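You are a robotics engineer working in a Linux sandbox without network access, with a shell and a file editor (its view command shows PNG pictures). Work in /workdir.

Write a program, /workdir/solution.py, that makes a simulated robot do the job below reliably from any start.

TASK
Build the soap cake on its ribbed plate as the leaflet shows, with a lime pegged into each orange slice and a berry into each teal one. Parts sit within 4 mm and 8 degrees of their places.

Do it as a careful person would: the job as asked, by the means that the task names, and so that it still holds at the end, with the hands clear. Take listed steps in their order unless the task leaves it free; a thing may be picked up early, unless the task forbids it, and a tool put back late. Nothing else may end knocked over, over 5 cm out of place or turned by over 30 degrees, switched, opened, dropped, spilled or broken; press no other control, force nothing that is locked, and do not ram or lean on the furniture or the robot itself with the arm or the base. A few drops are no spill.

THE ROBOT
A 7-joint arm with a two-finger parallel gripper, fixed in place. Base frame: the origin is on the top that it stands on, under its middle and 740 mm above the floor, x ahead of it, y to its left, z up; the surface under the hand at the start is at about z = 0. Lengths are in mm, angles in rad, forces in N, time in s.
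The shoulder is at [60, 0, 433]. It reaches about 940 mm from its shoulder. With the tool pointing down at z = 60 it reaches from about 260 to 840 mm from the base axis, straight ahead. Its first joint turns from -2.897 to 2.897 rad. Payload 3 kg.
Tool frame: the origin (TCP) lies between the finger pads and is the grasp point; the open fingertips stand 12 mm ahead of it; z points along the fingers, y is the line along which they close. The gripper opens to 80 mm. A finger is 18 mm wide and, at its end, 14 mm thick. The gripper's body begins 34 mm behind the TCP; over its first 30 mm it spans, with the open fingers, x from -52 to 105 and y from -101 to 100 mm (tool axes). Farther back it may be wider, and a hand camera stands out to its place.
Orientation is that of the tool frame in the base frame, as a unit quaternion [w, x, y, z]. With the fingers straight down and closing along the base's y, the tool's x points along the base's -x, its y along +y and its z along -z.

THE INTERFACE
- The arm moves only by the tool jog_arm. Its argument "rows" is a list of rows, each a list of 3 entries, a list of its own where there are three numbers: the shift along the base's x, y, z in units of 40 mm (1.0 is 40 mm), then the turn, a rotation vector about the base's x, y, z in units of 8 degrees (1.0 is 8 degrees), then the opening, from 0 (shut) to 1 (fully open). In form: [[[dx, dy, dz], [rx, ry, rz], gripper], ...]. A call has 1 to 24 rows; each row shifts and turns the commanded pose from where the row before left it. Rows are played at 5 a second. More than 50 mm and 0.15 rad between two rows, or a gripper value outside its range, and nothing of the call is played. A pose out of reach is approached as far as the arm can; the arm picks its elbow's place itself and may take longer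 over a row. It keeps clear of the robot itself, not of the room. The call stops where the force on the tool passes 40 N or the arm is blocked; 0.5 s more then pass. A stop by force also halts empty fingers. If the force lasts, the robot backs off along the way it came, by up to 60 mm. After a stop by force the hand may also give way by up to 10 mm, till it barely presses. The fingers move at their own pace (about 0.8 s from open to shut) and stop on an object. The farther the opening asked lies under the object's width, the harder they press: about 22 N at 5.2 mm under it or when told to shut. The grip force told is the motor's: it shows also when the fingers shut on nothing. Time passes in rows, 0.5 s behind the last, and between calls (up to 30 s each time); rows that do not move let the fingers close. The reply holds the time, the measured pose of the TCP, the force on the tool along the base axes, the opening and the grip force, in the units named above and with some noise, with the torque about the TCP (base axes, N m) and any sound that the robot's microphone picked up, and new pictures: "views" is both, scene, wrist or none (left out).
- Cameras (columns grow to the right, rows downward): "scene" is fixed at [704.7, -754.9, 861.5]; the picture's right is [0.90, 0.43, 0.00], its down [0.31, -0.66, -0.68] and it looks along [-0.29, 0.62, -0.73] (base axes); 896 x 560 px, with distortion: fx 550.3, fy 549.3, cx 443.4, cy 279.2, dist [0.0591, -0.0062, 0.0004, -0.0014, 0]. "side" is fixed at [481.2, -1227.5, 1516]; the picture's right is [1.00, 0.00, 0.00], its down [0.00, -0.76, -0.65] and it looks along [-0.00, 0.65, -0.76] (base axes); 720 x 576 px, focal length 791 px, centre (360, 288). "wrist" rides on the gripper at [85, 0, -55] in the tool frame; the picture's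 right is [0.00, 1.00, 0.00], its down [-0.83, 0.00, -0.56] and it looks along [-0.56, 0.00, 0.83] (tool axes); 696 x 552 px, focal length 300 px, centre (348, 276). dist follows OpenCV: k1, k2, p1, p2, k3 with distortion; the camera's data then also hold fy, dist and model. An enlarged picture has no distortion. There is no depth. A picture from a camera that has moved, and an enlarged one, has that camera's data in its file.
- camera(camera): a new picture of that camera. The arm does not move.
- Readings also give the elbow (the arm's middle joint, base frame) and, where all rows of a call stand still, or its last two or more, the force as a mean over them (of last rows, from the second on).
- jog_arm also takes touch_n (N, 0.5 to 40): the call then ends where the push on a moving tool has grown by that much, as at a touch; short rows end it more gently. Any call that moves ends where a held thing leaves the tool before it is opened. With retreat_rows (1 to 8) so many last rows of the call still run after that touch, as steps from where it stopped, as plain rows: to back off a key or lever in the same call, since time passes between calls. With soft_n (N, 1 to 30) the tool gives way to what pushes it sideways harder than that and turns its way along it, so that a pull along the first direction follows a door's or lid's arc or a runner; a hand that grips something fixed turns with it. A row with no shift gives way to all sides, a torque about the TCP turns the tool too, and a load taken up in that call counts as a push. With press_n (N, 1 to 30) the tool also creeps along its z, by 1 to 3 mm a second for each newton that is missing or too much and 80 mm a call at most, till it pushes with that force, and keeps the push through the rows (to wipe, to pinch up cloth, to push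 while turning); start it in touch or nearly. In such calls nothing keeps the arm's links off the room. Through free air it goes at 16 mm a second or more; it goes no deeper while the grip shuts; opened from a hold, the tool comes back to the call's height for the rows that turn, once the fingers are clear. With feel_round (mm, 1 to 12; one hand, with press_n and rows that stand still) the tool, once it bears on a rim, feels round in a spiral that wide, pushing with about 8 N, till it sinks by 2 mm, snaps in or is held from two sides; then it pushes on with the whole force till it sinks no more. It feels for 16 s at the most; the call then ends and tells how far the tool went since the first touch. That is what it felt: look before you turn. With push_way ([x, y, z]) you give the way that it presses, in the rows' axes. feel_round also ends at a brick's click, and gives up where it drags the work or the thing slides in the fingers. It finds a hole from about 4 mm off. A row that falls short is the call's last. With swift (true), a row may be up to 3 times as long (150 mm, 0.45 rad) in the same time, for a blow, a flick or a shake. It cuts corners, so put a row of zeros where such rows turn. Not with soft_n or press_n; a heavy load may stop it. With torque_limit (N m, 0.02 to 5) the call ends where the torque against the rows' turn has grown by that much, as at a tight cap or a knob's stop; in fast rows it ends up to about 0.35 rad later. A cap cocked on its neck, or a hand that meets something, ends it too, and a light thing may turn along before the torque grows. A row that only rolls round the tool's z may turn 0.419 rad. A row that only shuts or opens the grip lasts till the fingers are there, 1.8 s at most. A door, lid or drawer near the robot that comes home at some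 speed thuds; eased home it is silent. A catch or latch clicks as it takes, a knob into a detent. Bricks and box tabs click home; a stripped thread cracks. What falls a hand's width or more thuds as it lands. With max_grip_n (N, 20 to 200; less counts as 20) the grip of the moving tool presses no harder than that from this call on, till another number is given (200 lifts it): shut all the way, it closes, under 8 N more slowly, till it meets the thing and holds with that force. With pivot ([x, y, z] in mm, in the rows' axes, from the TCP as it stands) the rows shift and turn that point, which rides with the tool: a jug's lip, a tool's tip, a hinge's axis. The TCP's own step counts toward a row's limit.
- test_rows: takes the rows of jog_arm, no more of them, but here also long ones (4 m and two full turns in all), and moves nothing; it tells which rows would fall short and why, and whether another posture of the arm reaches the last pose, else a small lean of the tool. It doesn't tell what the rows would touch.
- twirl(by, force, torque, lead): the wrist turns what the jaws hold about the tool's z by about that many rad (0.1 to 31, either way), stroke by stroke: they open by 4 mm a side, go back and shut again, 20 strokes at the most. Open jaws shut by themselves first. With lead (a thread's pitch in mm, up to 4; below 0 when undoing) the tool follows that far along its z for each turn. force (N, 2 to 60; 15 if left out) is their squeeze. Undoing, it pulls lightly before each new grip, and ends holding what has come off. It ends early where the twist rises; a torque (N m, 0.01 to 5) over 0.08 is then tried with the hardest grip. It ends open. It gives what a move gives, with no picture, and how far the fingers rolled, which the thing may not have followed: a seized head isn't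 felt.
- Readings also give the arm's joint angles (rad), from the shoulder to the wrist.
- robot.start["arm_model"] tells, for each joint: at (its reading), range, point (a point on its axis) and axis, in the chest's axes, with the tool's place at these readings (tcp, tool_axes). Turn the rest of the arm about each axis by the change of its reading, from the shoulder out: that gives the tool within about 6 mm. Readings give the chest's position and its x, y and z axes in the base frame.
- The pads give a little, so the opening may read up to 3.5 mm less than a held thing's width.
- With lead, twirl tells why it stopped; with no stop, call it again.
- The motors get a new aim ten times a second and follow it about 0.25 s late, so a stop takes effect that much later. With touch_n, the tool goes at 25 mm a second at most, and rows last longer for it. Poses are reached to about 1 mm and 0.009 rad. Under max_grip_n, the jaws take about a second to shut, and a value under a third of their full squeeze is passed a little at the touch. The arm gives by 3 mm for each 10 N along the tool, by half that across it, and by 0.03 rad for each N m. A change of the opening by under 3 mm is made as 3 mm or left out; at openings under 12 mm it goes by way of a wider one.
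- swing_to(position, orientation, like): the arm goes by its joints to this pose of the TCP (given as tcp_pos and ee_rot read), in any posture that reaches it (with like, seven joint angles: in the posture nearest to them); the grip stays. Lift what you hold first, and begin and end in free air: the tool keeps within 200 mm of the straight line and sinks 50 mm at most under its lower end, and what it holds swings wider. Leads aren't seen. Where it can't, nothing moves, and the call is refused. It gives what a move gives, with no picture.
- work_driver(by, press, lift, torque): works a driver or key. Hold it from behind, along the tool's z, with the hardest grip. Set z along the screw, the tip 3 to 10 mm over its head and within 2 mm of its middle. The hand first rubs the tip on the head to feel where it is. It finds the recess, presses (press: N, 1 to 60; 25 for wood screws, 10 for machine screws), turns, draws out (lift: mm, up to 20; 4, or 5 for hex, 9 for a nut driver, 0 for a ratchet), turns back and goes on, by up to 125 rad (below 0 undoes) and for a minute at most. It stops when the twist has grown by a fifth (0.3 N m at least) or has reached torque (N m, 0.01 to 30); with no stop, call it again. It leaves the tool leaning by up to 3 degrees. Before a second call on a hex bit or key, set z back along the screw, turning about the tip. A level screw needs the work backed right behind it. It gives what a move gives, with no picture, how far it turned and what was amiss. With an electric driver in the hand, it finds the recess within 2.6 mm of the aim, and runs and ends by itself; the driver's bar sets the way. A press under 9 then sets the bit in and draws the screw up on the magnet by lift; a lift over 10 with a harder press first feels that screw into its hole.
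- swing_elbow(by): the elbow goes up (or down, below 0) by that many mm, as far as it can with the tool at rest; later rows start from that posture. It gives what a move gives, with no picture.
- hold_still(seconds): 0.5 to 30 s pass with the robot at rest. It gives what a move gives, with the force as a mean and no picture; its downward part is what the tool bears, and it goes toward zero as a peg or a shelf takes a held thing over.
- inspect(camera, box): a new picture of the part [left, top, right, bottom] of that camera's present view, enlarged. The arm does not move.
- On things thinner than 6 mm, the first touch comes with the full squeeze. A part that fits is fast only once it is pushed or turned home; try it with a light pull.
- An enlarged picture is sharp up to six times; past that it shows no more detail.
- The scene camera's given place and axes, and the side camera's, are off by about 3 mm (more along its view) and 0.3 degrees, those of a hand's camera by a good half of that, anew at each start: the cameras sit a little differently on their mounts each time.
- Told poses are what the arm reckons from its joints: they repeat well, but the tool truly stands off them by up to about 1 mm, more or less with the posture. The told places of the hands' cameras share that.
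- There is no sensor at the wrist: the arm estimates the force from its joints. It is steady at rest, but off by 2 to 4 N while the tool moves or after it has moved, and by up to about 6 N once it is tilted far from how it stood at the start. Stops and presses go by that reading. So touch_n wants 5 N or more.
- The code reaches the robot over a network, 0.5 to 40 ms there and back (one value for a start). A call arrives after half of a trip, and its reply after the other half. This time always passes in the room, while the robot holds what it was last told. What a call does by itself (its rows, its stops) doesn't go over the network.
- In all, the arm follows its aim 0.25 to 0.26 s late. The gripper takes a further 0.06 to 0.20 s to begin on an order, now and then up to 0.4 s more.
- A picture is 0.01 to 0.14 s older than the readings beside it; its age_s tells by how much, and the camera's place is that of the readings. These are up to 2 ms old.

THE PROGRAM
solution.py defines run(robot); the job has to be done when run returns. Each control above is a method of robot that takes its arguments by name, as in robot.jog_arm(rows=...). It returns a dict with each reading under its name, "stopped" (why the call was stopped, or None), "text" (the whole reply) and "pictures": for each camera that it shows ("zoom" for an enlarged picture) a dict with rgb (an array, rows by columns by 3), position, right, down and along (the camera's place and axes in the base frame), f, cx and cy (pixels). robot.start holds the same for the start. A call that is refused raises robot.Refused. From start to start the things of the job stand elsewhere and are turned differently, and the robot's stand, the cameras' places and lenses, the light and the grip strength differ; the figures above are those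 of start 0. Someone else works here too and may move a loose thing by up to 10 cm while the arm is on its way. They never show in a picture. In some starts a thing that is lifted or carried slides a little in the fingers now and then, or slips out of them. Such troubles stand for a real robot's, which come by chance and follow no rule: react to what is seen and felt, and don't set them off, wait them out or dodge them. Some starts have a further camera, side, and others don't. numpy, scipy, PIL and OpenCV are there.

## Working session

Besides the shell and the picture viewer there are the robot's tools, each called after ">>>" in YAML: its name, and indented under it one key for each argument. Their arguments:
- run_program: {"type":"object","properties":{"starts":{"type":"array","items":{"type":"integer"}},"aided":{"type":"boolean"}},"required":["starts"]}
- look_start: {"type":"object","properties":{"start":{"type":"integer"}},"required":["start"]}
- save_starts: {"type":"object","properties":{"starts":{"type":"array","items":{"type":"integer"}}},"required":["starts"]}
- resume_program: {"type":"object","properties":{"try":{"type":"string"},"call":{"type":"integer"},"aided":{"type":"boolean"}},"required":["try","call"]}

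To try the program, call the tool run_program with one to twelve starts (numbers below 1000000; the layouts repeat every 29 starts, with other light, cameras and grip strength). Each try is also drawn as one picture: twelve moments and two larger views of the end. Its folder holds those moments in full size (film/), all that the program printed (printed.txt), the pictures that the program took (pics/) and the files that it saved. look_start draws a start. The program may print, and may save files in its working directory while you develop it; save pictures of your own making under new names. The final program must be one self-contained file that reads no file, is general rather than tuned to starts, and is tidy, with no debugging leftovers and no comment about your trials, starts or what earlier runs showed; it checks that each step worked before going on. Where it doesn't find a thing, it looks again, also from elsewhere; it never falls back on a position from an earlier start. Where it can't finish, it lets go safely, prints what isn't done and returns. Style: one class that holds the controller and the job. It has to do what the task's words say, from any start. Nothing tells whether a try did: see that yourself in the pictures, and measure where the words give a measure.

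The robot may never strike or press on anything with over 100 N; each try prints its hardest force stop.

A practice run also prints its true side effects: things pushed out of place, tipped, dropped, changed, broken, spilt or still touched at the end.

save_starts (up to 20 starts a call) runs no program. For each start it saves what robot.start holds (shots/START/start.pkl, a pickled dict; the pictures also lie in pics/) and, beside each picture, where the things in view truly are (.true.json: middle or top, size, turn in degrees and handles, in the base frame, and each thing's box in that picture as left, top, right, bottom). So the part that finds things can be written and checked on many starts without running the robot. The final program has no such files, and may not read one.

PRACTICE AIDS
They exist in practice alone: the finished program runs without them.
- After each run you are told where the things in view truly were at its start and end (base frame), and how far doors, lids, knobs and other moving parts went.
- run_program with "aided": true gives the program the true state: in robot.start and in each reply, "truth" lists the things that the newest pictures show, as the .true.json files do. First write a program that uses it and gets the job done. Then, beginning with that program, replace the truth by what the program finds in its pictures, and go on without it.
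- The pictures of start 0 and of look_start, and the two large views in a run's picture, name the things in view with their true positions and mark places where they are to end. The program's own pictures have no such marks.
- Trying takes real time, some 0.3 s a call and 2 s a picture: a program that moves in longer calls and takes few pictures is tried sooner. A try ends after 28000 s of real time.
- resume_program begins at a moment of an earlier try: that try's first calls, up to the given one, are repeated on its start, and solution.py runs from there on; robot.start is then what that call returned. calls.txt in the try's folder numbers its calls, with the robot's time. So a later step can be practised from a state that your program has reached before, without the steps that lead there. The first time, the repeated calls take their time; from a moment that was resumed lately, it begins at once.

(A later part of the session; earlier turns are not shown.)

```bash
cd /workdir && wc -l src/*.py && cat src/1_base.py src/3_plan.py src/4_grasp.py
```

```text
  277 src/1_base.py
  436 src/2_vision.py
  143 src/3_plan.py
  291 src/4_grasp.py
  244 src/5_robot.py
  356 src/6_job.py
    3 src/9_run.py
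 1750 total
"""Builds the soap cake: slices round the plate, the core in the middle, limes, berries and cream pegged on top.

The hand camera finds every part by fitting its known shape to coloured outlines. Grasps and moves are
planned against a height map of the table. Lengths are in mm, angles in rad, poses are 4 x 4 matrices.
"""
from contextlib import suppress
from itertools import chain
from types import SimpleNamespace as Record

import cv2
import numpy as np
from scipy.optimize import least_squares
from scipy.spatial import ConvexHull
from scipy.spatial.transform import Rotation

X, Y, Z = np.eye(3)
DEG = np.pi / 180


# ---------------------------------------------------------------- geometry

def shift(vector):
    """Pose (or stack of poses) that only moves."""
    vector = np.asarray(vector, float)
    result = np.tile(np.eye(4), vector.shape[:-1] + (1, 1))
    result[..., :3, 3] = vector
    return result


def turn(axis, angle=1.0):
    """Pose (or stack of poses) that only turns."""
    vector = np.asarray(angle, float)[..., None] * axis
    result = np.tile(np.eye(4), vector.shape[:-1] + (1, 1))
    result[..., :3, :3] = Rotation.from_rotvec(vector.reshape(-1, 3)).as_matrix().reshape(vector.shape + (3,))
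    return result


def frame(x, y, z, origin):
    result = shift(origin)
    u, _, v = np.linalg.svd(np.array([x, y, z], float).T)
    result[:3, :3] = u @ v
    return result


def carry(pose, points):
    """Points given in a pose's axes, in the axes that the pose is given in."""
    points = np.asarray(points, float)
    if points.ndim == 1:
        return pose[..., :3, :3] @ points + pose[..., :3, 3]
    return points @ np.swapaxes(pose[..., :3, :3], -1, -2) + pose[..., None, :3, 3]


def turn_between(start, end):
    return Rotation.from_matrix(end[:3, :3] @ start[:3, :3].T).as_rotvec()


def tilt(pose):
    return np.arccos(np.clip(pose[..., 2, 2], -1, 1))


def length(vector):
    return np.linalg.norm(vector, axis=-1)


def unit(vector):
    return vector / (length(vector)[..., None] + 1e-12)


def steps(count):
    return np.arange(count) * 2 * np.pi / count


def ring(radius, z, count):
    return np.c_[radius * np.cos(steps(count)), radius * np.sin(steps(count)), np.full(count, z)]


def lathe(profile, count=24):
    return np.concatenate([ring(radius, z, count) for radius, z in profile])


def lattice(*axes):
    return np.stack(np.meshgrid(*axes, indexing="ij"), -1).reshape(-1, len(axes)).astype(float)


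def skin(box, spacing):
    """Points on the faces of a box, given as its ranges along x, y and z."""
    points = lattice(*[np.linspace(low, high, int(np.ceil((high - low) / spacing)) + 1) for low, high in box])
    return points[(np.isclose(points, points.min(0)) | np.isclose(points, points.max(0))).any(1)]


# ---------------------------------------------------------------- the things

MAT_SIZE, MAT_TOP = (836, 330), 9.0
BOARD_SIZE, BOARD_TOP = (210, 162), 25.0
PLATE_FLOOR, RIB_TOP = 25.0, 27.7
SLICE_HEIGHT, SLICE_RADIUS, SLICE_HOLE = 40.0, 56.0, 2.6
CORE_HEIGHT, CORE_RADIUS = 57.7, 27.15
PEG_LENGTH, HOLE_RADIUS = 12.0, 3.7
RECIPE = ("orange", "teal", "core", "lime", "berry", "cream")
SLICES, TOPPINGS, ROUND = ("orange", "teal"), ("lime", "berry", "cream"), ("core", "berry", "cream")


def slice_shape():
    angles = np.linspace(-1, 1, 9) * np.arcsin(29.5 / 80.5)
    rim = np.r_[[[-26.4, -10.05], [-26.4, 10.05]], np.c_[80.5 * np.cos(angles) - 54.25, 80.5 * np.sin(angles)]]
    return [np.concatenate([np.c_[rim, np.full(len(rim), z)] for z in (0.2, SLICE_HEIGHT - 0.2)])]


def lime_shape():
    a = np.linspace(0, np.pi, 21)
    faces = [np.c_[side * (0.1 + 6.35 * np.sin(a) ** 1.16), 23.05 * np.cos(a), 12.6 + height * np.sin(a)]
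             for side, height in ((-1, 19.05), (0, 19.65), (1, 19.05))]
    return [np.concatenate(faces), lathe([(7.2, 12.4), (7.2, 14.3)], 16), peg_shape(2.75)]


def peg_shape(radius):
    return lathe([(radius - 0.8, 0.1), (radius, 1.3), (radius, 13)], 12)


# A shape is a list of convex pieces. Its origin is under its middle; a slice's x points to its wide end.
SHAPES = {
    "orange": slice_shape(),
    "teal": slice_shape(),
    "core": [lathe([(CORE_RADIUS, 0.2), (CORE_RADIUS, CORE_HEIGHT - 0.2)], 48)],
    "lime": lime_shape(),
    "berry": [lathe([(4.7, 11.6), (7.4, 13.1), (9.6, 15.6), (9.9, 19.6), (9.9, 24.1), (9.2, 28.1), (5.5, 33.1)]),
              peg_shape(2.5)],
    "cream": [lathe([(13.3, 12), (15.3, 14), (16.5, 17), (16.4, 21), (12.7, 29), (0.5, 43)]), peg_shape(2.7)],
    "plate": [lathe([(93.8, 27.1), (93.8, 29.3)], 64)],
}
CORNERS = {kind: np.concatenate(pieces) for kind, pieces in SHAPES.items()}
MIDDLE = {kind: (points.min(0) + points.max(0)) / 2 for kind, points in CORNERS.items()}
REACH = {kind: length(CORNERS[kind] - MIDDLE[kind]).max() for kind in SHAPES}
HOLES = {"orange": (SLICE_HOLE, 0, SLICE_HEIGHT), "teal": (SLICE_HOLE, 0, SLICE_HEIGHT), "core": (0, 0, CORE_HEIGHT)}
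# The ways in which a kind can rest on a flat top, upright first.
SLICE_RESTS = [np.eye(4), turn(Y, 90 * DEG), turn(Y, -90 * DEG), turn(X, 90 * DEG) @ turn(Z, 22.5 * DEG)]
RESTS = {
    "orange": SLICE_RESTS,
    "teal": SLICE_RESTS,
    "core": [np.eye(4), turn(Y, 90 * DEG)],
    "lime": [np.eye(4), turn(Y, 94 * DEG) @ turn(Z, 4 * DEG), turn(Y, 125 * DEG), turn(Y, np.pi)],
    "berry": [np.eye(4), turn(Y, 65 * DEG), turn(Y, 90 * DEG), turn(Y, np.pi)],
    "cream": [np.eye(4), turn(Y, 48 * DEG), turn(Y, 128 * DEG)],
}
# Hue from and to (degrees), saturation from and to, least brightness; after white balance.
COLOURS = {
    "orange": (24, 42, 0.57, 1.1, 0.12),
    "teal": (158, 186, 0.36, 1.1, 0.07),
    "core": (325, 372, 0.17, 0.46, 0.2),
    "lime": (88, 148, 0.27, 1.1, 0.1),
    "berry": (335, 370, 0.47, 1.1, 0.08),
    "cream": (15, 75, 0.08, 0.34, 0.15),
    "wood": (24, 44, 0.24, 0.57, 0.2),
    "plate": (0, 360, -1, 0.15, 0.5),
}


def middle(kind, pose):
    return carry(pose, MIDDLE[kind])


def turned_in_place(kind, pose, vector):
    return shift(middle(kind, pose)) @ turn(vector) @ shift(-middle(kind, pose)) @ pose


def besides(things, others):
    return [thing for thing in things if all(thing is not other for other in others)]


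def distance_between(kind, one, other):
    """The farthest that any point of a part moves from one pose to the other."""
    return length(carry(one, CORNERS[kind]) - carry(other, CORNERS[kind])).max()


# ---------------------------------------------------------------- the robot

SHOULDER = np.array([60.0, 0, 433])
# The joints' ranges, cut down so that the arm does not lean far back, fold right up or flip its wrist.
LIMITS = np.array([[-2.862, 2.862], [-0.95, 1.727], [-2.862, 2.862], [0.105, 3.0],
                   [-2.25, 2.25], [-0.575, 3.124], [-3.647, 2.076]])
# The robot stands on a slab that overhangs its foot.
STAND_BOXES = np.array([((-197, 148), (-128, 215), (65, 98)), ((-182, 133), (-113, 200), (0, 65))])
COLUMN_RADIUS, BODY_GAP, FINGER_BODY_GAP = 93, 5, 11
PAD_MIDDLE, PAD_REACH = 3.5 * Z, (6.7, 9.8)
# Boxes in the tool frame; a finger's y counts from its pad's face.
FINGER_BOXES = (((-9, 9), (0, 14), (-5, 12)), ((-10, 10), (3, 20), (-13, -5)), ((-10.5, 10.5), (7, 26), (-34, -13)))
BODY_BOXES = (((-19, 19), (-102, 102), (-50, -34)), ((-27, 27), (-102, 102), (-105, -50)),
              ((-52, -20), (-16, 16), (-80, -42)), ((76, 108), (-13, 13), (-79, -46)),
              ((25, 80), (-8, 8), (-98, -64)), ((-42, 42), (-88, 105), (-160, -105)))
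WRIST_BALLS = (((0, 0, 0), 62), ((0, 75, 0), 55), ((0, -75, 0), 55), ((-88, 0, 0), 58), ((-88, 0, 50), 50))
FINGER_SKIN = np.concatenate([skin(box, 4.5) for box in FINGER_BOXES])
BODY_SKIN = np.concatenate([skin(box, 14) for box in BODY_BOXES])
BOWL = lathe([(np.cos(a), -np.sin(a)) for a in np.arange(0, 91, 15) * DEG], 20)


def finger_points(opening, stride=1):
    one = FINGER_SKIN[::stride] + Y * np.asarray(opening)[..., None, None] / 2
    return np.concatenate([one, one * [1, -1, 1]], -2)


def upright_axes(tool):
    """Axes with z up and y along the line on which the fingers close."""
    return frame(np.cross(tool[:3, 1], Z), tool[:3, 1], Z, (0, 0, 0))


def hand_points(width, load):
    """The hand and the points of its load, in the tool frame."""
    return np.concatenate([BODY_SKIN, finger_points(width, 3), np.reshape(load, (-1, 3))])


def arm_frames(joints):
    """The frames of the elbow, the wrist and the tool at these joint angles."""
    q = np.moveaxis(np.asarray(joints, float), -1, 0)
    elbow = shift(SHOULDER) @ turn(Z, q[0]) @ turn(Y, q[1]) @ turn(Z, q[2]) @ shift([82.5, 0, 316]) @ turn(Y, q[3])
    wrist = elbow @ shift([-82.5, 0, 384]) @ turn(Z, q[4]) @ turn(Y, q[5])
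    return elbow, wrist, wrist @ shift([-88, 0, 207]) @ turn(Z, q[6])


def arm_points(joints):
    """The undersides of balls that wrap the forearm and the wrist."""
    elbow, wrist, _ = arm_frames(joints)
    balls = [(carry(wrist, centre), radius) for centre, radius in WRIST_BALLS]
    balls += [(carry(elbow, (-82.5, 0, z)), 85) for z in (60, 170, 280)]
    return np.concatenate([centre[..., None, :] + radius * BOWL for centre, radius in balls], -2)


def column_distance(points):
    return np.hypot(length(points[..., :2] - SHOULDER[:2]), np.maximum(points[..., 2] - SHOULDER[2], 0))


def body_room(points):
    """How far, up to 40 mm, the nearest of the points (the last axis but one) lies from the robot's own body."""
    room, near = np.full(points.shape[:-1], 40.0), points[..., 0] < SHOULDER[0] + COLUMN_RADIUS + 40
    points = points[near]
    room[near] = np.min([np.where(points[:, 2] > STAND_BOXES[0, 2, 1], column_distance(points) - COLUMN_RADIUS, 40)]
                        + [length(points - np.clip(points, *box.T)) for box in STAND_BOXES], 0)
    return np.minimum(room.min(-1), 40)


def hand_body_room(tools, opening, stride=1):
    """How much farther the hand stays from the robot's own body than it has to."""
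    return np.minimum(body_room(carry(tools, finger_points(opening, stride))) - FINGER_BODY_GAP,
                      body_room(carry(tools, BODY_SKIN[::2 * stride - 1])) - BODY_GAP)


def postures(tool):
    """Joint angles that reach a tool pose, for many settings of the last joint."""
    q7 = np.linspace(LIMITS[6, 0], LIMITS[6, 1], 300)
    wrist = tool @ turn(Z, -q7) @ shift([88, 0, -207])
    span = np.einsum("nji,nj->ni", wrist[:, :3, :3], wrist[:, :3, 3] - SHOULDER)
    upper, lower = np.hypot(82.5, 316), np.hypot(82.5, 384)
    bend = ((span ** 2).sum(1) - upper ** 2 - lower ** 2) / (2 * upper * lower)
    q4 = np.arccos(np.clip(bend, -1, 1)) + np.arctan2(82.5, 316) + np.arctan2(82.5, 384)
    across, along = 82.5 * np.cos(q4) - 316 * np.sin(q4) - 82.5, 82.5 * np.sin(q4) + 316 * np.cos(q4) + 384
    sine = -span[:, 1] / across
    valid = (np.abs(bend) < 0.9995) & (np.abs(sine) < 1)
    if not valid.any():
        return np.empty((0, 7))
    q5 = np.arcsin(sine[valid])
    q5, twice = np.r_[q5, np.copysign(np.pi, q5) - q5], np.tile(np.flatnonzero(valid), 2)
    q7, wrist, span, q4, across, along = (a[twice] for a in (q7, wrist, span, q4, across, along))
    q6 = np.arctan2(across * np.cos(q5), along) - np.arctan2(span[:, 0], span[:, 2])
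    q6 = (q6 + 1.8) % (2 * np.pi) - 1.8
    top = wrist @ turn(Y, -q6) @ turn(Z, -q5) @ turn(Y, -q4)
    found = np.concatenate([np.c_[np.arctan2(side * top[:, 1, 2], side * top[:, 0, 2]), side * tilt(top),
                                  np.arctan2(side * top[:, 2, 1], -side * top[:, 2, 0]), q4, q5, q6, q7]
                            for side in (1, -1)])
    return found[((found > LIMITS[:, 0] + 0.04) & (found < LIMITS[:, 1] - 0.04)).all(1)]


def awkwardness(joints):
    """Low for postures with the elbow up, the wrist straight and every joint away from its limits."""
    room = np.minimum(joints - LIMITS[:, 0], LIMITS[:, 1] - joints)
    return (0.5 * joints[..., 2] ** 2 + 0.15 * joints[..., 4] ** 2 + 20 * (np.maximum(0, 0.3 - room) ** 2).sum(-1)
            + 8 * np.maximum(0, 0.9 - joints[..., 3]) ** 2 + 4 * np.maximum(0, np.abs(joints[..., 4]) - 1.35))


def blank_ground(centre, level):
    """A flat height map, a cell to the mm."""
    return Record(origin=np.round(centre[:2]) - 750, height=np.full((1500, 1500), level, np.float32), grown={})


def with_parts(ground, parts):
    """A copy of a height map with these parts on it."""
    ground = Record(origin=ground.origin, height=ground.height.copy(), grown={})
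    for part in parts:
        for piece in SHAPES[part.kind]:
            paint(ground, carry(part.pose, piece))
    return ground


def slab(size, top):
    return lattice((-size[0] / 2, size[0] / 2), (-size[1] / 2, size[1] / 2), (0, top))


def leaflet_pieces(views):
    """The leaflet's plane (positive in front), and pieces that wrap it and bar the wall behind it."""
    points = find_leaflet(views)
    if len(points) < 25:
        raise RuntimeError("the leaflet is not to be seen")
    centre = points.mean(0)
    normal = np.linalg.svd(points - centre, full_matrices=False)[2][2]
    normal = normal * np.sign(normal[2])
    across, front = unit(np.cross(Z, normal)), unit(normal * [1, 1, 0])
    slope = normal[2] / (normal @ front)
    foot = frame(front, across, Z, centre * [1, 1, 0] + front * slope * centre[2])
    low, high = np.percentile((points - centre) @ across, (0.5, 99.5))
    offsets, contrast = np.arange(high - LEAFLET_HALF + 15, low + LEAFLET_HALF - 15), 0
    for view in views:
        for side in (1, -1):
            edge = lattice([0], offsets + side * LEAFLET_HALF, np.arange(20, 220, 5))
            edge[:, 0] = -slope * edge[:, 2]
            inner, outer = (project(view, carry(foot, edge + Y * side * step))[0] for step in (-4, 4))
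            pixels = np.array([inner, outer])
            shown = (in_picture(view, pixels) * sample(uncovered(view), pixels)).min(0)
            contrast -= (np.clip(np.diff(sample(brightness(view), pixels), axis=0)[0], -0.2, 0.2) * shown)
    foot = foot @ shift(Y * offsets[contrast.reshape(len(offsets), -1).sum(1).argmax()] if len(offsets) else 0 * Y)
    back = -slope * LEAFLET_TOP
    sheet = [[x, y, z] for x, z in ((3, 0), (back + 3, LEAFLET_TOP), (back - 30, LEAFLET_TOP), (back - 30, 0))
             for y in (-LEAFLET_HALF - 6, LEAFLET_HALF + 6)]
    wall = lattice((back - 260, back - 60), (-900, 900), (0, 900))
    return np.r_[normal, -normal @ centre], [carry(foot, sheet), carry(foot, wall)]


def in_sight(ground, place, eye):
    """Whether nothing but the thing at a place stands between it and an eye."""
    ray = place + np.arange(45, 250, 3)[:, None] * unit(eye - place)
    return min(headroom(ground, ray, 1), body_room(ray)) > 8


def worth_a_view(spot, eye, ground):
    way = unit(eye - spot.place)
    return (length(eye - spot.place) < 480 and way[2] > 0.5 and len(spot.views) < 4 and in_sight(ground, spot.place, eye)
< truncated lines 342-446 >
...0), (9, 28, 1.5), (-9, 28, 1.5), (0, 32.5, 3), (8, 31, 4), (-8, 31, 4),
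             (15, 26, 6), (-15, 26, 6), (17, 24.5, 9), (-17, 24.5, 9))
    lines = [pinch((0, y, z), X, 12.9 - abs(y) / 18, cost) for y, z, cost in faces]
    for skew, z in lattice(np.array([12, -12, 20, -20]) * DEG, (29.5, 32)):
        lines.append(pinch((0, 0, z), carry(turn(Z, skew), X), 12.9 + 18 * abs(np.sin(skew)), 12 * abs(skew) + z - 28))
    for skew, z in ((0, 15), (0, 17.5), (6 * DEG, 17), (-6 * DEG, 17)):
        lines.append((np.array([(0, -22.7, z), (0, 22.7, z)]), carry(turn(Z, skew), Y), z - 9))
    for axis in unit(lattice((0, 0.07, -0.07), [1], (0, 0.2, -0.2, 0.4, -0.4))):
        lines.append((np.array([farthest(body, -axis), farthest(body, axis)]), axis, 1 + 6 * abs(axis[1] * axis[2])))
    for axis in unit(lattice((0, 0.1, -0.1), (0, 0.27, -0.27, 0.58, -0.58, 1, -1), [1])):
        lines.append((np.array([farthest(peg, -axis), farthest(body, axis)]), axis, 1 + 3 * axis[1] ** 2))
    return lines


def slice_pinches():
    """Top to bottom, across the wide end, from the narrow end or a flank to the far side, or corner to corner."""
    lines = [pinch((4, 0, 20), Z, 39.6, 0.3)]
    for z, extra in ((24.5, 0), (31, 0.2), (34.5, 0.5), (12, 0.6)):
        lines += [pinch((0, 0, z), X, 52.7, extra), pinch((20.7, 0, z), Y, 59, 1 + extra)]
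        lines += [pinch((10.3, 4.3 * side, z), (0.382, 0.924 * side, 0), 54.5, 0.6 + extra) for side in (1, -1)]
    for side, z, angle in lattice((1, -1), (28, 36.5), (37, 40, 43.5)):
        corners = np.array([(-26.4, -10.05 * side, z), (20.7, 29.5 * side, z)])
        lines.append((corners, carry(turn(Z, side * angle * DEG), X), 6))
    return lines


def pinches(kind):
    if kind == "lime":
        return lime_pinches()
    if kind in SLICES:
        return slice_pinches()
    heights, width = {"core": ((51.7, 29), 54.3), "berry": ((22.5,), 19.8), "cream": ((19,), 32)}[kind]
    lines = [pinch((0, 0, z), axis, width, 0) for z in heights for axis in ring(1, 0, 20)[:10]]
    if kind == "berry":
        lines += [pinch((0, 0, 22.5), axis, 21, 2.5) for rise in (0.35, 0.7) for axis in ring(1, rise, 16)]
        lines.append(pinch((0, 0, 16.5), Z, 33, 1.5))
    return lines


def grasp_table(kind, lines):
    """Grasps along lines, from every side and with various spots of the pads: the part's poses in the tool frame,
    the widths and the costs."""
    rim = [(-6.4, 0, 9.4), (6.4, 0, 9.4)] if kind == "lime" else lattice((-5, -2.5, 0, 2.5, 5), [0], [9])
    spots = np.r_[lattice((-5, 0, 5), [0], (0, 3.5, 6, 8)), lattice((-2.5, 2.5), [0], [8]), rim]
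    turns = turn(Y, steps(144 if kind == "lime" else 96 if kind in SLICES else 48))[:, None] @ shift(-spots)
    holds, widths, costs = [], [], []
    for ends, axis, cost in lines:
        ahead = unit(np.cross(np.cross(axis, X if abs(axis[2]) > 0.7 else -Z), axis))
        tools = frame(np.cross(axis, ahead), axis, ahead, ends.mean(0)) @ turns
        options = np.linalg.inv([tools, tools @ turn(Z, np.pi)]).reshape(-1, 4, 4)
        on_pads = (np.abs(carry(options, ends)[..., ::2]) < PAD_REACH).all((1, 2))
        options = options[on_pads & (carry(options, CORNERS[kind])[..., 2].min(1) > -28)]
        holds.append(options)
        widths.append(np.full(len(options), (ends[1] - ends[0]) @ axis))
        costs.append(cost + (length(carry(options, ends.mean(0)) - PAD_MIDDLE) / 7) ** 2)
    return np.concatenate(holds), np.concatenate(widths), np.concatenate(costs)


GRASPS = {kind: grasp_table(kind, pinches(kind)) for kind in RECIPE}


def squared(kind, hold, width):
    """The hold and the width once the fingers have closed: they turn a lime's faces square to the pads."""
    if kind != "lime" or abs(hold[1, 0]) < 0.8:
        return hold, width
    return turned_in_place(kind, hold, np.cross(hold[:3, 0], Y) / hold[1, 0]), min(width, 12.9)


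def hand_room(ground, tools, opening, margin, stride=1):
    """How far the hand could sink before it came too near to the height map or to the robot's own body."""
    fingers, body = carry(tools, finger_points(opening, stride)), carry(tools, BODY_SKIN[::2 * stride - 1])
    room = np.minimum(headroom(ground, fingers, margin), headroom(ground, body, margin + 5) - 1) - FINGER_GAP
    return np.minimum(room, hand_body_room(tools, opening, stride))


def lean_cost(tools):
    """Grows as the hand leans, most where one finger or the camera gets low."""
    lean, slant, camera_dip = np.pi - tilt(tools), np.abs(tools[..., 2, 1]), np.maximum(-tools[..., 2, 0], 0)
    cost = (lean / (45 * DEG)) ** 2 + (slant / 0.3) ** 2 + 0.6 * camera_dip
    return np.where((lean < 82 * DEG) & (slant < 0.43), cost, np.inf)


def drop_cost(height):
    """Grows with the height over its goal at which a part is let go."""
    height = np.maximum(height, 0)
    return 0.1 * height + (height / 6) ** 2


def rough_costs(maps, tools, widths, drop):
    """Quick costs of hand poses, infinite for those that are plainly blocked or out of reach."""
    span = carry(tools, -207 * Z) - SHOULDER
    axial = (span * tools[:, :3, 2]).sum(1)
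    stretch = np.hypot(axial, np.sqrt(length(span) ** 2 - axial ** 2) - 88)
    facing = (unit(span * [1, 1, 0]) * tools[:, :3, 0]).sum(1)
    costs = lean_cost(tools) + (np.maximum(stretch - 675, 0) / 22) ** 2 + 0.05 * (1 + facing)
    costs[stretch > 716] = np.inf
    misgivings = sum(np.maximum(4 - length(carry(tools, 40 * np.eye(3)) - carry(failed, 40 * np.eye(3))).max(1) / 5, 0)
                     for failed in maps.failed)
    costs += np.where(misgivings < 7, misgivings, np.inf)
    hopeful = np.flatnonzero(np.isfinite(costs))
    for first in range(0, len(hopeful), 2000):
        batch = hopeful[first:first + 2000]
        room = hand_room(maps.low, tools[batch], np.broadcast_to(widths, costs.shape)[batch] + 6, 1, 7)
        costs[batch[room < -drop]] = np.inf
    return costs


def on_way(way, heights):
    """The shifts at given heights on a way, which is given by its shifts from the lowest up."""
    return np.stack([np.interp(heights, way[:, 2], way[:, axis]) for axis in (0, 1)] + [heights], -1)


def ways_out(maps, tool, opening, load, up, slants):
    """Clear ways from a pose to a hover over it: a short stretch up, then slanting away from the robot."""
    points = hand_points(opening, load)
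    lift = max(HOVER, TRAVEL_GAP - headroom(maps.high, carry(tool, points), TRAVEL_MARGIN))
    aside, heights = unit(np.cross(tool[:3, 1], Z)), lift * np.linspace(0.1, 1, 20) ** 2
    aside *= np.sign(aside @ (tool[:3, 3] - SHOULDER))
    for slant in slants:
        way = np.array([0 * up, LAST_STRETCH * up, lift * up + (lift - LAST_STRETCH) * slant * aside])
        tools = shift(on_way(way, heights)) @ tool
        path = carry(tools, points)
        if hand_body_room(tools, opening).min() < 0 or body_room(path[5:]).min() < BODY_GAP:
            continue
        if not way[:, :2].any() or (all(headroom(maps.low, path, 2) > np.minimum(heights - 2, FINGER_GAP))
                                    and headroom(maps.high, path[-1], TRAVEL_MARGIN) > 4):
            yield way


def approach(maps, tool, width, load, drop=0, free=False):
    """How the hand comes down to a pose, or to within a drop of it: plumb or, if free to, aslant. None if it cannot."""
    # Fingers that close along a slope need a wider opening to pass a part on a plumb way.
    plumb_gap = 5 + 2 * (12 - load[:, 2].min()) * abs(tool[2, 1] / tool[2, 2])
    options = []
    for cost, margin, gap in ((0, 7, 26), (0.15, 6, 14), (0.5, 4, 10), (1.0, 2, 8), (2.0, 1, 6)):
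        opening = min(width + gap, 80)
        raised = max(-hand_room(maps.low, tool, np.array([width, opening]), margin).min(), 0)
        if raised <= drop and (free or opening - width >= plumb_gap):
            options.append((cost + drop_cost(raised), opening, raised))
    if not options:
        return None
    cost, opening, raised = min(options)
    tool = shift(Z * raised) @ tool
    joints = best_posture(maps.low, tool, maps.near)
    if joints is None:
        return None
    up = Z if opening - width >= plumb_gap else (Z - tool[2, 1] * tool[:3, 1]) / (1 - tool[2, 1] ** 2)
    for way in ways_out(maps, tool, opening, load, up, SLANTS if free else (0,)):
        hover = best_posture(maps.high, shift(way[-1]) @ tool, joints, 3.0)
        change = np.inf if hover is None else np.abs(hover - joints).max()
        if change < 1.3:
            cost += 0.5 * awkwardness(joints) + length(way[-1, :2]) / way[-1, 2] + 8 * max(change - 0.6, 0)
            return Record(tool=tool, opening=opening, raised=raised, way=way, hover=hover, cost=cost)
    return None


def make_goals(poses, drop, give=0.0, floor=-np.inf):
    """Poses for a part, the height and the lean at which it may be let go, and the level of a top under the fingers."""
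    return Record(poses=poses, drop=drop, give=give, floor=floor)


def tippings(goals):
    """The angles by which a part may be off its goal about the pinch line when it is let go, and their costs."""
    shares = np.linspace(-1, 1, 7) if goals.give else np.zeros(1)
    return shares * goals.give, 2 * shares ** 2


def delivery_costs(holds, goals):
    """The least that it can cost to let go of a part at the goals, for each of many holds."""
    least, grasps = np.full(len(holds), np.inf), np.linalg.inv(holds)
    for angle, extra in zip(*tippings(goals)):
        tools = goals.poses[0] @ turn(holds[:, 1, :3] * angle) @ grasps
        raised = goals.floor + FINGER_GAP - tools[:, 2, 3] + np.abs(tools[:, 2, :3]) @ (9, 0, 12)
        least = np.where(raised <= goals.drop, np.minimum(least, lean_cost(tools) + drop_cost(raised) + extra), least)
    return least


def delivery_options(maps, kind, hold, width, goals):
    """The most promising poses in which a held part could be let go, each with a quick cost."""
    angles, extras = tippings(goals)
    poses = goals.poses @ turn(hold[1, :3], angles)[:, None]
    lowest = (poses[..., 2, :3] @ CORNERS[kind].T).min(-1)
    poses = (shift((lowest[len(angles) // 2] - lowest)[..., None] * Z) @ poses).reshape(-1, 4, 4)
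    costs = rough_costs(maps, poses @ np.linalg.inv(hold), width, goals.drop) + np.repeat(extras, len(goals.poses))
    return [(poses[index], costs[index]) for index in np.argsort(costs)[:24] if np.isfinite(costs[index])]


def best_delivery(maps, kind, hold, width, goals, options=None):
    """The cheapest approach that brings a held part to one of the goals, or None."""
    best = None
    for pose, cost in options or delivery_options(maps, kind, hold, width, goals):
        if best and cost > best.cost - 0.1:
            break
        option = approach(maps, pose @ np.linalg.inv(hold), width, carry(hold, CORNERS[kind]), goals.drop)
        if option and (best is None or option.cost + cost < best.cost):
            best = Record(**{**vars(option), "cost": option.cost + cost}, goal=pose)
    return best


def best_pick(maps, kind, pose, goals):
    """The cheapest approach to a part with a grasp that can also bring it to one of the goals, or None."""
    if not len(goals.poses):
        return None
    holds, widths, costs = GRASPS[kind]
    usable = np.isfinite(lean_cost(pose[:3, :3] @ np.swapaxes(holds[:, :3, :3], 1, 2)))
    holds, widths, costs = holds[usable], widths[usable], costs[usable]
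    later = delivery_costs(holds, goals)
    holds, widths, costs, later = (values[np.isfinite(later)] for values in (holds, widths, costs, later))
    tools = pose @ np.linalg.inv(holds)
    costs = costs + rough_costs(maps, tools, widths, 0)
    best, patience = None, 400
    for index in np.argsort(costs + later)[:np.isfinite(costs).sum()]:
        if patience < 0 or best and costs[index] + later[index] > best.cost - 0.3:
            break
        roomy = hand_room(maps.low, tools[index], widths[index] + 6, 1) >= 0
        options = roomy and delivery_options(maps, kind, holds[index], widths[index], goals)
        pick = options and approach(maps, tools[index], widths[index], carry(holds[index], CORNERS[kind]), free=True)
        delivery = pick and best_delivery(maps, kind, holds[index], widths[index], goals, options)
        patience -= (1 if options else 0.1) * (10 if best else 1)
        if delivery and (best is None or costs[index] + pick.cost + delivery.cost < best.cost):
            best = Record(**{**vars(pick), "cost": costs[index] + pick.cost + delivery.cost},
                          hold=holds[index], width=widths[index], goals=goals, delivery=delivery)
    return best


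def free_spots(maps):
    """A few places on the mat, within easy reach, away from the cake and with the most room round them."""
    level = maps.low.height[::5, ::5]
    places = maps.low.origin + 5 * np.moveaxis(np.indices(level.shape), 0, -1)
    flat, room = (5 * cv2.distanceTransform(mask.astype(np.uint8), cv2.DIST_L2, 5)
                  for mask in (level == MAT_TOP, level <= MAT_TOP))
    score = np.minimum(room, 130) - 0.5 * np.maximum(np.abs(length(places - SHOULDER[:2]) - 470) - 100, 0)
    score[(flat < 42) | (length(places - maps.plate[:2, 3]) < CAKE_SHADOW + 15)] = -np.inf
    spots = []
    while len(spots) < 3 and np.isfinite(score.max()):
        spots.append(np.r_[places.reshape(-1, 2)[score.argmax()], MAT_TOP])
        score[length(places - spots[-1][:2]) < 70] = -np.inf
    return np.array(spots).reshape(-1, 3)


def resting_goals(kind, rest, spots, give=0.0):
    """Goals for a part that is to rest in a given way on one of the spots, with several headings."""
    lying = rest @ shift(-MIDDLE[kind])
    lying = shift(-Z * carry(lying, CORNERS[kind])[:, 2].min()) @ lying
    poses = (shift(spots)[:, None] @ turn(Z, steps(8)) @ lying).reshape(-1, 4, 4)
    return make_goals(poses, TABLE_DROP, give)


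def table_goals(maps, kind, most_tilt):
    """Goals for laying a part on the mat, the most upright first; a lying one may be let go at a lean."""
    spots = free_spots(maps)
    for rest in RESTS[kind]:
        for roll in steps(10 if kind in ROUND and tilt(rest) > 0 else 2 if kind == "lime" else 1):
            if tilt(rest) < most_tilt:
                yield resting_goals(kind, rest @ turn(Z, roll), spots, TABLE_GIVE * (abs(rest[0, 2]) > 0.5))


def variants(kind, pose):
    """The poses in which a part looks the same as in the given one."""
    return pose @ turn(Z, steps(36 if kind in ROUND else 2 if kind == "lime" else 1))


def sits_in(part, slot):
    return (part.kind == slot.kind and length(middle(part.kind, part.pose) - middle(slot.kind, slot.pose)) < 3
            and tilt(part.pose) < 6 * DEG and (slot.base is not None or part.pose[2, 3] < slot.pose[2, 3] + 1.3)
            and (variants(slot.kind, slot.pose)[:, :3, 0] @ part.pose[:3, 0]).max() > np.cos(6 * DEG))


def is_vacant(ground, slot):
    body = SHAPES[slot.kind][0]
    inner = np.concatenate([body * [share, share, 1] for share in (0.1, 0.35, 0.6, 0.8)])
    return headroom(ground, carry(slot.pose, inner), 0) > -6
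```

```bash
cd /workdir && cat src/5_robot.py
```

```text
# ---------------------------------------------------------------- the controller

class CakeBuilder:
    """Drives the arm and does the job. A RuntimeError is a setback: the step is given up and planned anew."""

    def __init__(self, robot):
        self.robot, self.reading = robot, robot.start
        self.command = 80.0
        self.gains, self.correction = 1.0, np.eye(4)
        self.mount = np.linalg.inv(self.tool) @ make_view(robot.start["pictures"]["wrist"]).told
        self.plate = self.mat = self.leaflet = self.furniture = self.load = None
        self.parts, self.slots, self.failed = [], [], []
        self.searches, self.unsure = 0, False

    # ------------------------------------------------------------ moving

    @property
    def tool(self):
        w, x, y, z = self.reading["ee_rot"]
        return frame(*Rotation.from_quat([x, y, z, w]).as_matrix().T, self.reading["tcp_pos"])

    @property
    def joints(self):
        return np.array(self.reading["joint angles"])

    def rest(self, seconds=0.5):
        self.reading = self.robot.hold_still(seconds=seconds)

        self.command = float(np.clip(opening, 0, 80))
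        self.reading = self.robot.jog_arm(rows=[[[0, 0, 0], [0, 0, 0], self.command / 80]], max_grip_n=GRIP_FORCE)

    def rows_to(self, goal, step):
        move, twist = goal[:3, 3] - self.tool[:3, 3], turn_between(self.tool, goal)
        count = int(np.ceil(max(length(move) / step, length(twist) / 0.1, 1)))
        return [[(move / count / 40).tolist(), (twist / count / (8 * DEG)).tolist(), self.command / 80]] * count

    def glide(self, goal, step=30.0, **guard):
        """Moves straight to a pose by so many mm a row. False if the move was stopped on the way."""
        rows = self.rows_to(goal, step)
        for first in range(0, len(rows), 24):
            self.reading = self.robot.jog_arm(rows=rows[first:first + 24], **guard)
            if self.reading["stopped"]:
                return False
        return True

    def swing(self, joints):
        """Goes to a posture in short stretches, so that the arm keeps to the way that was checked."""
        count = int(np.ceil(max((np.abs(joints - self.joints) / [1, 1, 1, 1, 1.3, 1.3, 2]).max(), 0.1)))
        for stretch in np.linspace(self.joints, joints, 4 * count + 1)[1:].reshape(count, 4, 7):
            tools = arm_frames(stretch)[2]
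            x, y, z, w = Rotation.from_matrix(tools[-1, :3, :3]).as_quat()
            try:
                self.reading = self.robot.swing_to(position=tools[-1, :3, 3].tolist(), orientation=[w, x, y, z],
                                                   like=stretch[-1].tolist())
            except self.robot.Refused:
                all(self.glide(tool) for tool in tools)
            if self.reading["stopped"]:
                raise RuntimeError(self.reading["stopped"])
            if length((self.tool - tools[-1])[:3, 3]) > 10 or length(turn_between(self.tool, tools[-1])) > 0.1:
                raise RuntimeError("the arm falls short of its way")

    def ground(self, without=()):
        """Height map of the furniture and the known parts."""
        return with_parts(self.furniture, besides(self.parts, without))

    def airspace(self):
        """Height map that the travelling arm stays over: it also clears the stand and parts not yet found."""
        ground = self.ground()
        np.maximum(ground.height, TRAVEL_FLOOR, out=ground.height)
        paint(ground, lattice(*STAND_BOXES[0]))
        return ground

    def carried_points(self):
        return hand_points(self.reading["width"], carry(self.load.hold, CORNERS[self.load.kind]) if self.load else [])

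    def travel(self, joints):
        """Rises clear of everything on the table, then swings to a posture by a way that stays clear."""
        ground, points = self.airspace(), self.carried_points()
        lift = TRAVEL_GAP - headroom(ground, carry(self.tool, points), TRAVEL_MARGIN)
        if lift > 3 and not self.glide(shift(Z * min(lift, 300)) @ self.tool) and self.load:
            raise RuntimeError(self.reading["stopped"])
        way = clear_way(ground, self.joints, joints, points)
        if way is None:
            raise RuntimeError("no clear way for the arm")
        for waypoint in way:
            self.swing(waypoint)

    # ------------------------------------------------------------ looking

    def view_of(self, reply, name):
        view = make_view(reply["pictures"][name], self.gains)
        view.camera, view.tool = view.told @ self.correction, view.told @ np.linalg.inv(self.mount)
        view.opening = self.reading["width"]
        return view

    def look(self):
        return self.view_of(self.robot.camera(camera="wrist"), "wrist")

    def zoom(self, place, half):
        """An enlarged view of so many mm round a place, or None if the place is out of the picture."""
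        wrist = self.robot.start["pictures"]["wrist"]
        size = np.array(wrist["rgb"].shape[1::-1])
        local = carry(np.linalg.inv(self.tool @ self.mount @ self.correction), place)
        pixel = local[:2] / max(local[2], 1) * wrist["f"] + [wrist["cx"], wrist["cy"]]
        if (pixel < 12).any() or (pixel > size - 12).any():
            return None
        reach = np.clip(wrist["f"] * half * length(local) / local[2] ** 2 / size[1], 1 / 12, 1 / 2) * size
        pixel = np.clip(pixel, reach, size - reach)
        box = np.r_[pixel - reach, pixel + reach].astype(int).tolist()
        return self.view_of(self.robot.inspect(camera="wrist", box=box), "zoom")

    def tour(self, target, count, distance, elevations=(45, 60, 75), spread=0.7):
        """Brings the camera to rest at up to count places round a target, spread apart, yielding at each."""
        ground, sight = self.airspace(), self.ground()
        azimuth, elevation, lean = lattice(steps(16), np.array(elevations) * DEG, (-0.3, 0, 0.3)).T
        cameras = (shift(target) @ turn(Z, azimuth) @ turn(Y, np.pi / 2 - elevation) @ shift(Z * distance)
                   @ turn(Y, -lean) @ turn(X, np.pi) @ turn(Z, np.pi / 2))
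        tools, ways = cameras @ np.linalg.inv(self.mount), unit(cameras[:, :3, 3] - target)
        costs = 0.5 * (np.pi - tilt(tools)) + 0.3 * np.abs(lean)
        costs += [0 if in_sight(sight, target, eye) else 3 for eye in cameras[:, :3, 3]]
        costs[headroom(ground, carry(tools, self.carried_points()[::3]), TRAVEL_MARGIN) < 2 * TRAVEL_GAP] = np.inf
        apart, failures = np.full(len(tools), spread), 0
        while count and failures < 4:
            turning = np.arccos(np.clip(((tools[:, :3, :3] * self.tool[:3, :3]).sum((1, 2)) - 1) / 2, -1, 1))
            total = costs - 3 * apart + 0.1 * turning + length(tools[:, :3, 3] - self.tool[:3, 3]) / 2000
            best = total.argmin()
            if not np.isfinite(total[best]):
                return
            costs[best], joints = np.inf, best_posture(ground, tools[best], self.joints)
            if joints is None or awkwardness(joints) > 2.5:
                continue
            try:
                self.travel(joints)
            except RuntimeError:
                failures += 1
                continue
            self.rest()
            yield
            apart, count = np.minimum(apart, np.arccos(np.clip(ways @ ways[best], -1, 1))), count - 1

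    # ------------------------------------------------------------ surveying the table

    def locate_plate(self):
        """The plate's rough place, from the fixed cameras and the hand's, which looks round if need be."""
        views = [make_view(picture) for picture in self.robot.start["pictures"].values()]
        self.furniture = blank_ground((0, 0), LEAFLET_TOP)
        centre = find_plate(views)
        for bearing in (0, 1, -1, 2, -2):
            if centre is None:
                for _ in self.tour(carry(turn(Z, bearing), 420 * X), 1, 480, (80,)):
                    centre = find_plate(views + [self.look()])
        if centre is None:
            raise RuntimeError("the plate is not to be seen")
        return centre

    def survey(self):
        """Finds the furniture, calibrates the hand camera on the plate and lays out the cake's places."""
        centre = self.locate_plate()
        wide, close = [], []
        for _ in self.tour(centre + Z * RIB_TOP, 4, 460, (68, 75), 0.6):
            wide.append(self.look())
            close.append(self.zoom(centre + Z * RIB_TOP, 130))
        centre = find_plate(wide) if len(wide) > 1 else None
        if centre is None:
            raise RuntimeError("the hand camera does not find the plate")
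        self.gains = 205 / plate_colour(close, centre)
        for view in wide + close:
            view.image = np.minimum(view.image * self.gains, 255).astype(np.uint8)
        self.correction, centre = calibrate(close, centre)
        self.map_furniture(wide, centre)
        close += [self.zoom(centre + Z * RIB_TOP, 110) for _ in self.tour(centre + Z * RIB_TOP, 3, 230, (55, 70), 1.1)]
        self.correction, centre = calibrate(close, centre)
        self.map_furniture(wide, centre)
        heading = rib_heading(close, centre)
        along_mat = np.arctan2(self.mat[1, 0], self.mat[0, 0])
        self.plate = shift(centre) @ turn(Z, heading + np.pi / 4 * np.round((along_mat - heading) / (np.pi / 4)))
        self.slots = cake_slots(self.plate)
        self.study(self.new_spots(wide, 0))

    def map_furniture(self, views, centre):
        """Puts the mat, the board, the plate, the leaflet and the wall behind it on the height map."""
        for view in views:
            view.camera = view.told @ self.correction
        dark = top_view(views, [-brightness(view) for view in views], centre, 560, 2, MAT_TOP)
        self.mat = find_rectangle(dark, MAT_SIZE, centre, 72)
        wood = top_view(views, [colour_mask(view, "wood") for view in views], centre, 560, 2, BOARD_TOP)
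        on_mat = (np.abs(carry(np.linalg.inv(self.mat), wood.plane)[..., :2]) < np.array(MAT_SIZE) / 2).all(-1)
        thickest = cv2.GaussianBlur(wood.value * on_mat, (0, 0), 25).argmax()
        board = find_rectangle(wood, BOARD_SIZE, wood.plane.reshape(-1, 3)[thickest] * [1, 1, 0], 48)
        self.leaflet, sheet = leaflet_pieces(views)
        self.furniture = blank_ground(centre, 0)
        for piece in sheet + [carry(self.mat, slab(MAT_SIZE, MAT_TOP)), carry(board, slab(BOARD_SIZE, BOARD_TOP))]:
            paint(self.furniture, piece)
        paint(self.furniture, centre + SHAPES["plate"][0])

    def known(self, kind):
        return [part for part in self.parts if part.kind == kind]

    def missing(self, kind):
        return sum(slot.kind == kind for slot in self.slots) - len(self.known(kind))

    def forget(self, part):
        self.parts = besides(self.parts, [part])

    def new_spots(self, views, spare):
        """Patches of the missing parts' colours that no known part accounts for."""
        spots = []
        for kind in filter(self.missing, RECIPE):
            places = find_spots([blanked(view, self.known(kind)) for view in views], kind, self.plate[:3, 3])
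            places = [place for place in places if length(place - SHOULDER) < 1000 and self.leaflet @ [*place, 1] > 4]
            spots += [Record(kind=kind, place=place, views=[]) for place in places[:self.missing(kind) + spare]]
        return spots

    def study(self, spots):
        """Takes enlarged views of spots from several sides and adds the parts recognised there."""
        pending = list(spots)
        while pending:
            first = min(pending, key=lambda spot: sum(min(length(spot.place - s.place), 250) for s in pending))
            sight = self.ground()
            for _ in self.tour(first.place, 3, 300):
                eye = (self.tool @ self.mount)[:3, 3]
                for spot in pending:
                    if spot is first or worth_a_view(spot, eye, sight):
                        view = self.zoom(spot.place, REACH[spot.kind] + 25)
                        if view and not behind_hand(view, spot.place + skin([(-15, 15)] * 3, 15)).any():
                            spot.views.append(view)
            pending = [spot for spot in pending if spot is not first and not well_seen(spot)]
        for spot in spots:
            if len(spot.views) > 1 and self.missing(spot.kind):
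                views = [blanked(view, self.known(spot.kind)) for view in spot.views]
                pose, support = recognise(views, spot.kind, spot.place)
                if support > 0.45:
                    self.parts.append(Record(kind=spot.kind, pose=pose))

    def search(self, place):
        """Looks round a place, from three sides, for the parts that are missing."""
        views = []
        for elevations in (((62, 76), (48, 62), (70, 85))[self.searches % 3], (35, 45)):
            views += [self.look() for _ in self.tour(place * [1, 1, 0] + 25 * Z, 3 - len(views), 400, elevations, 0.6)]
        self.searches += 1
        if len(views) > 1:
            self.study(self.new_spots(views, 1))
```

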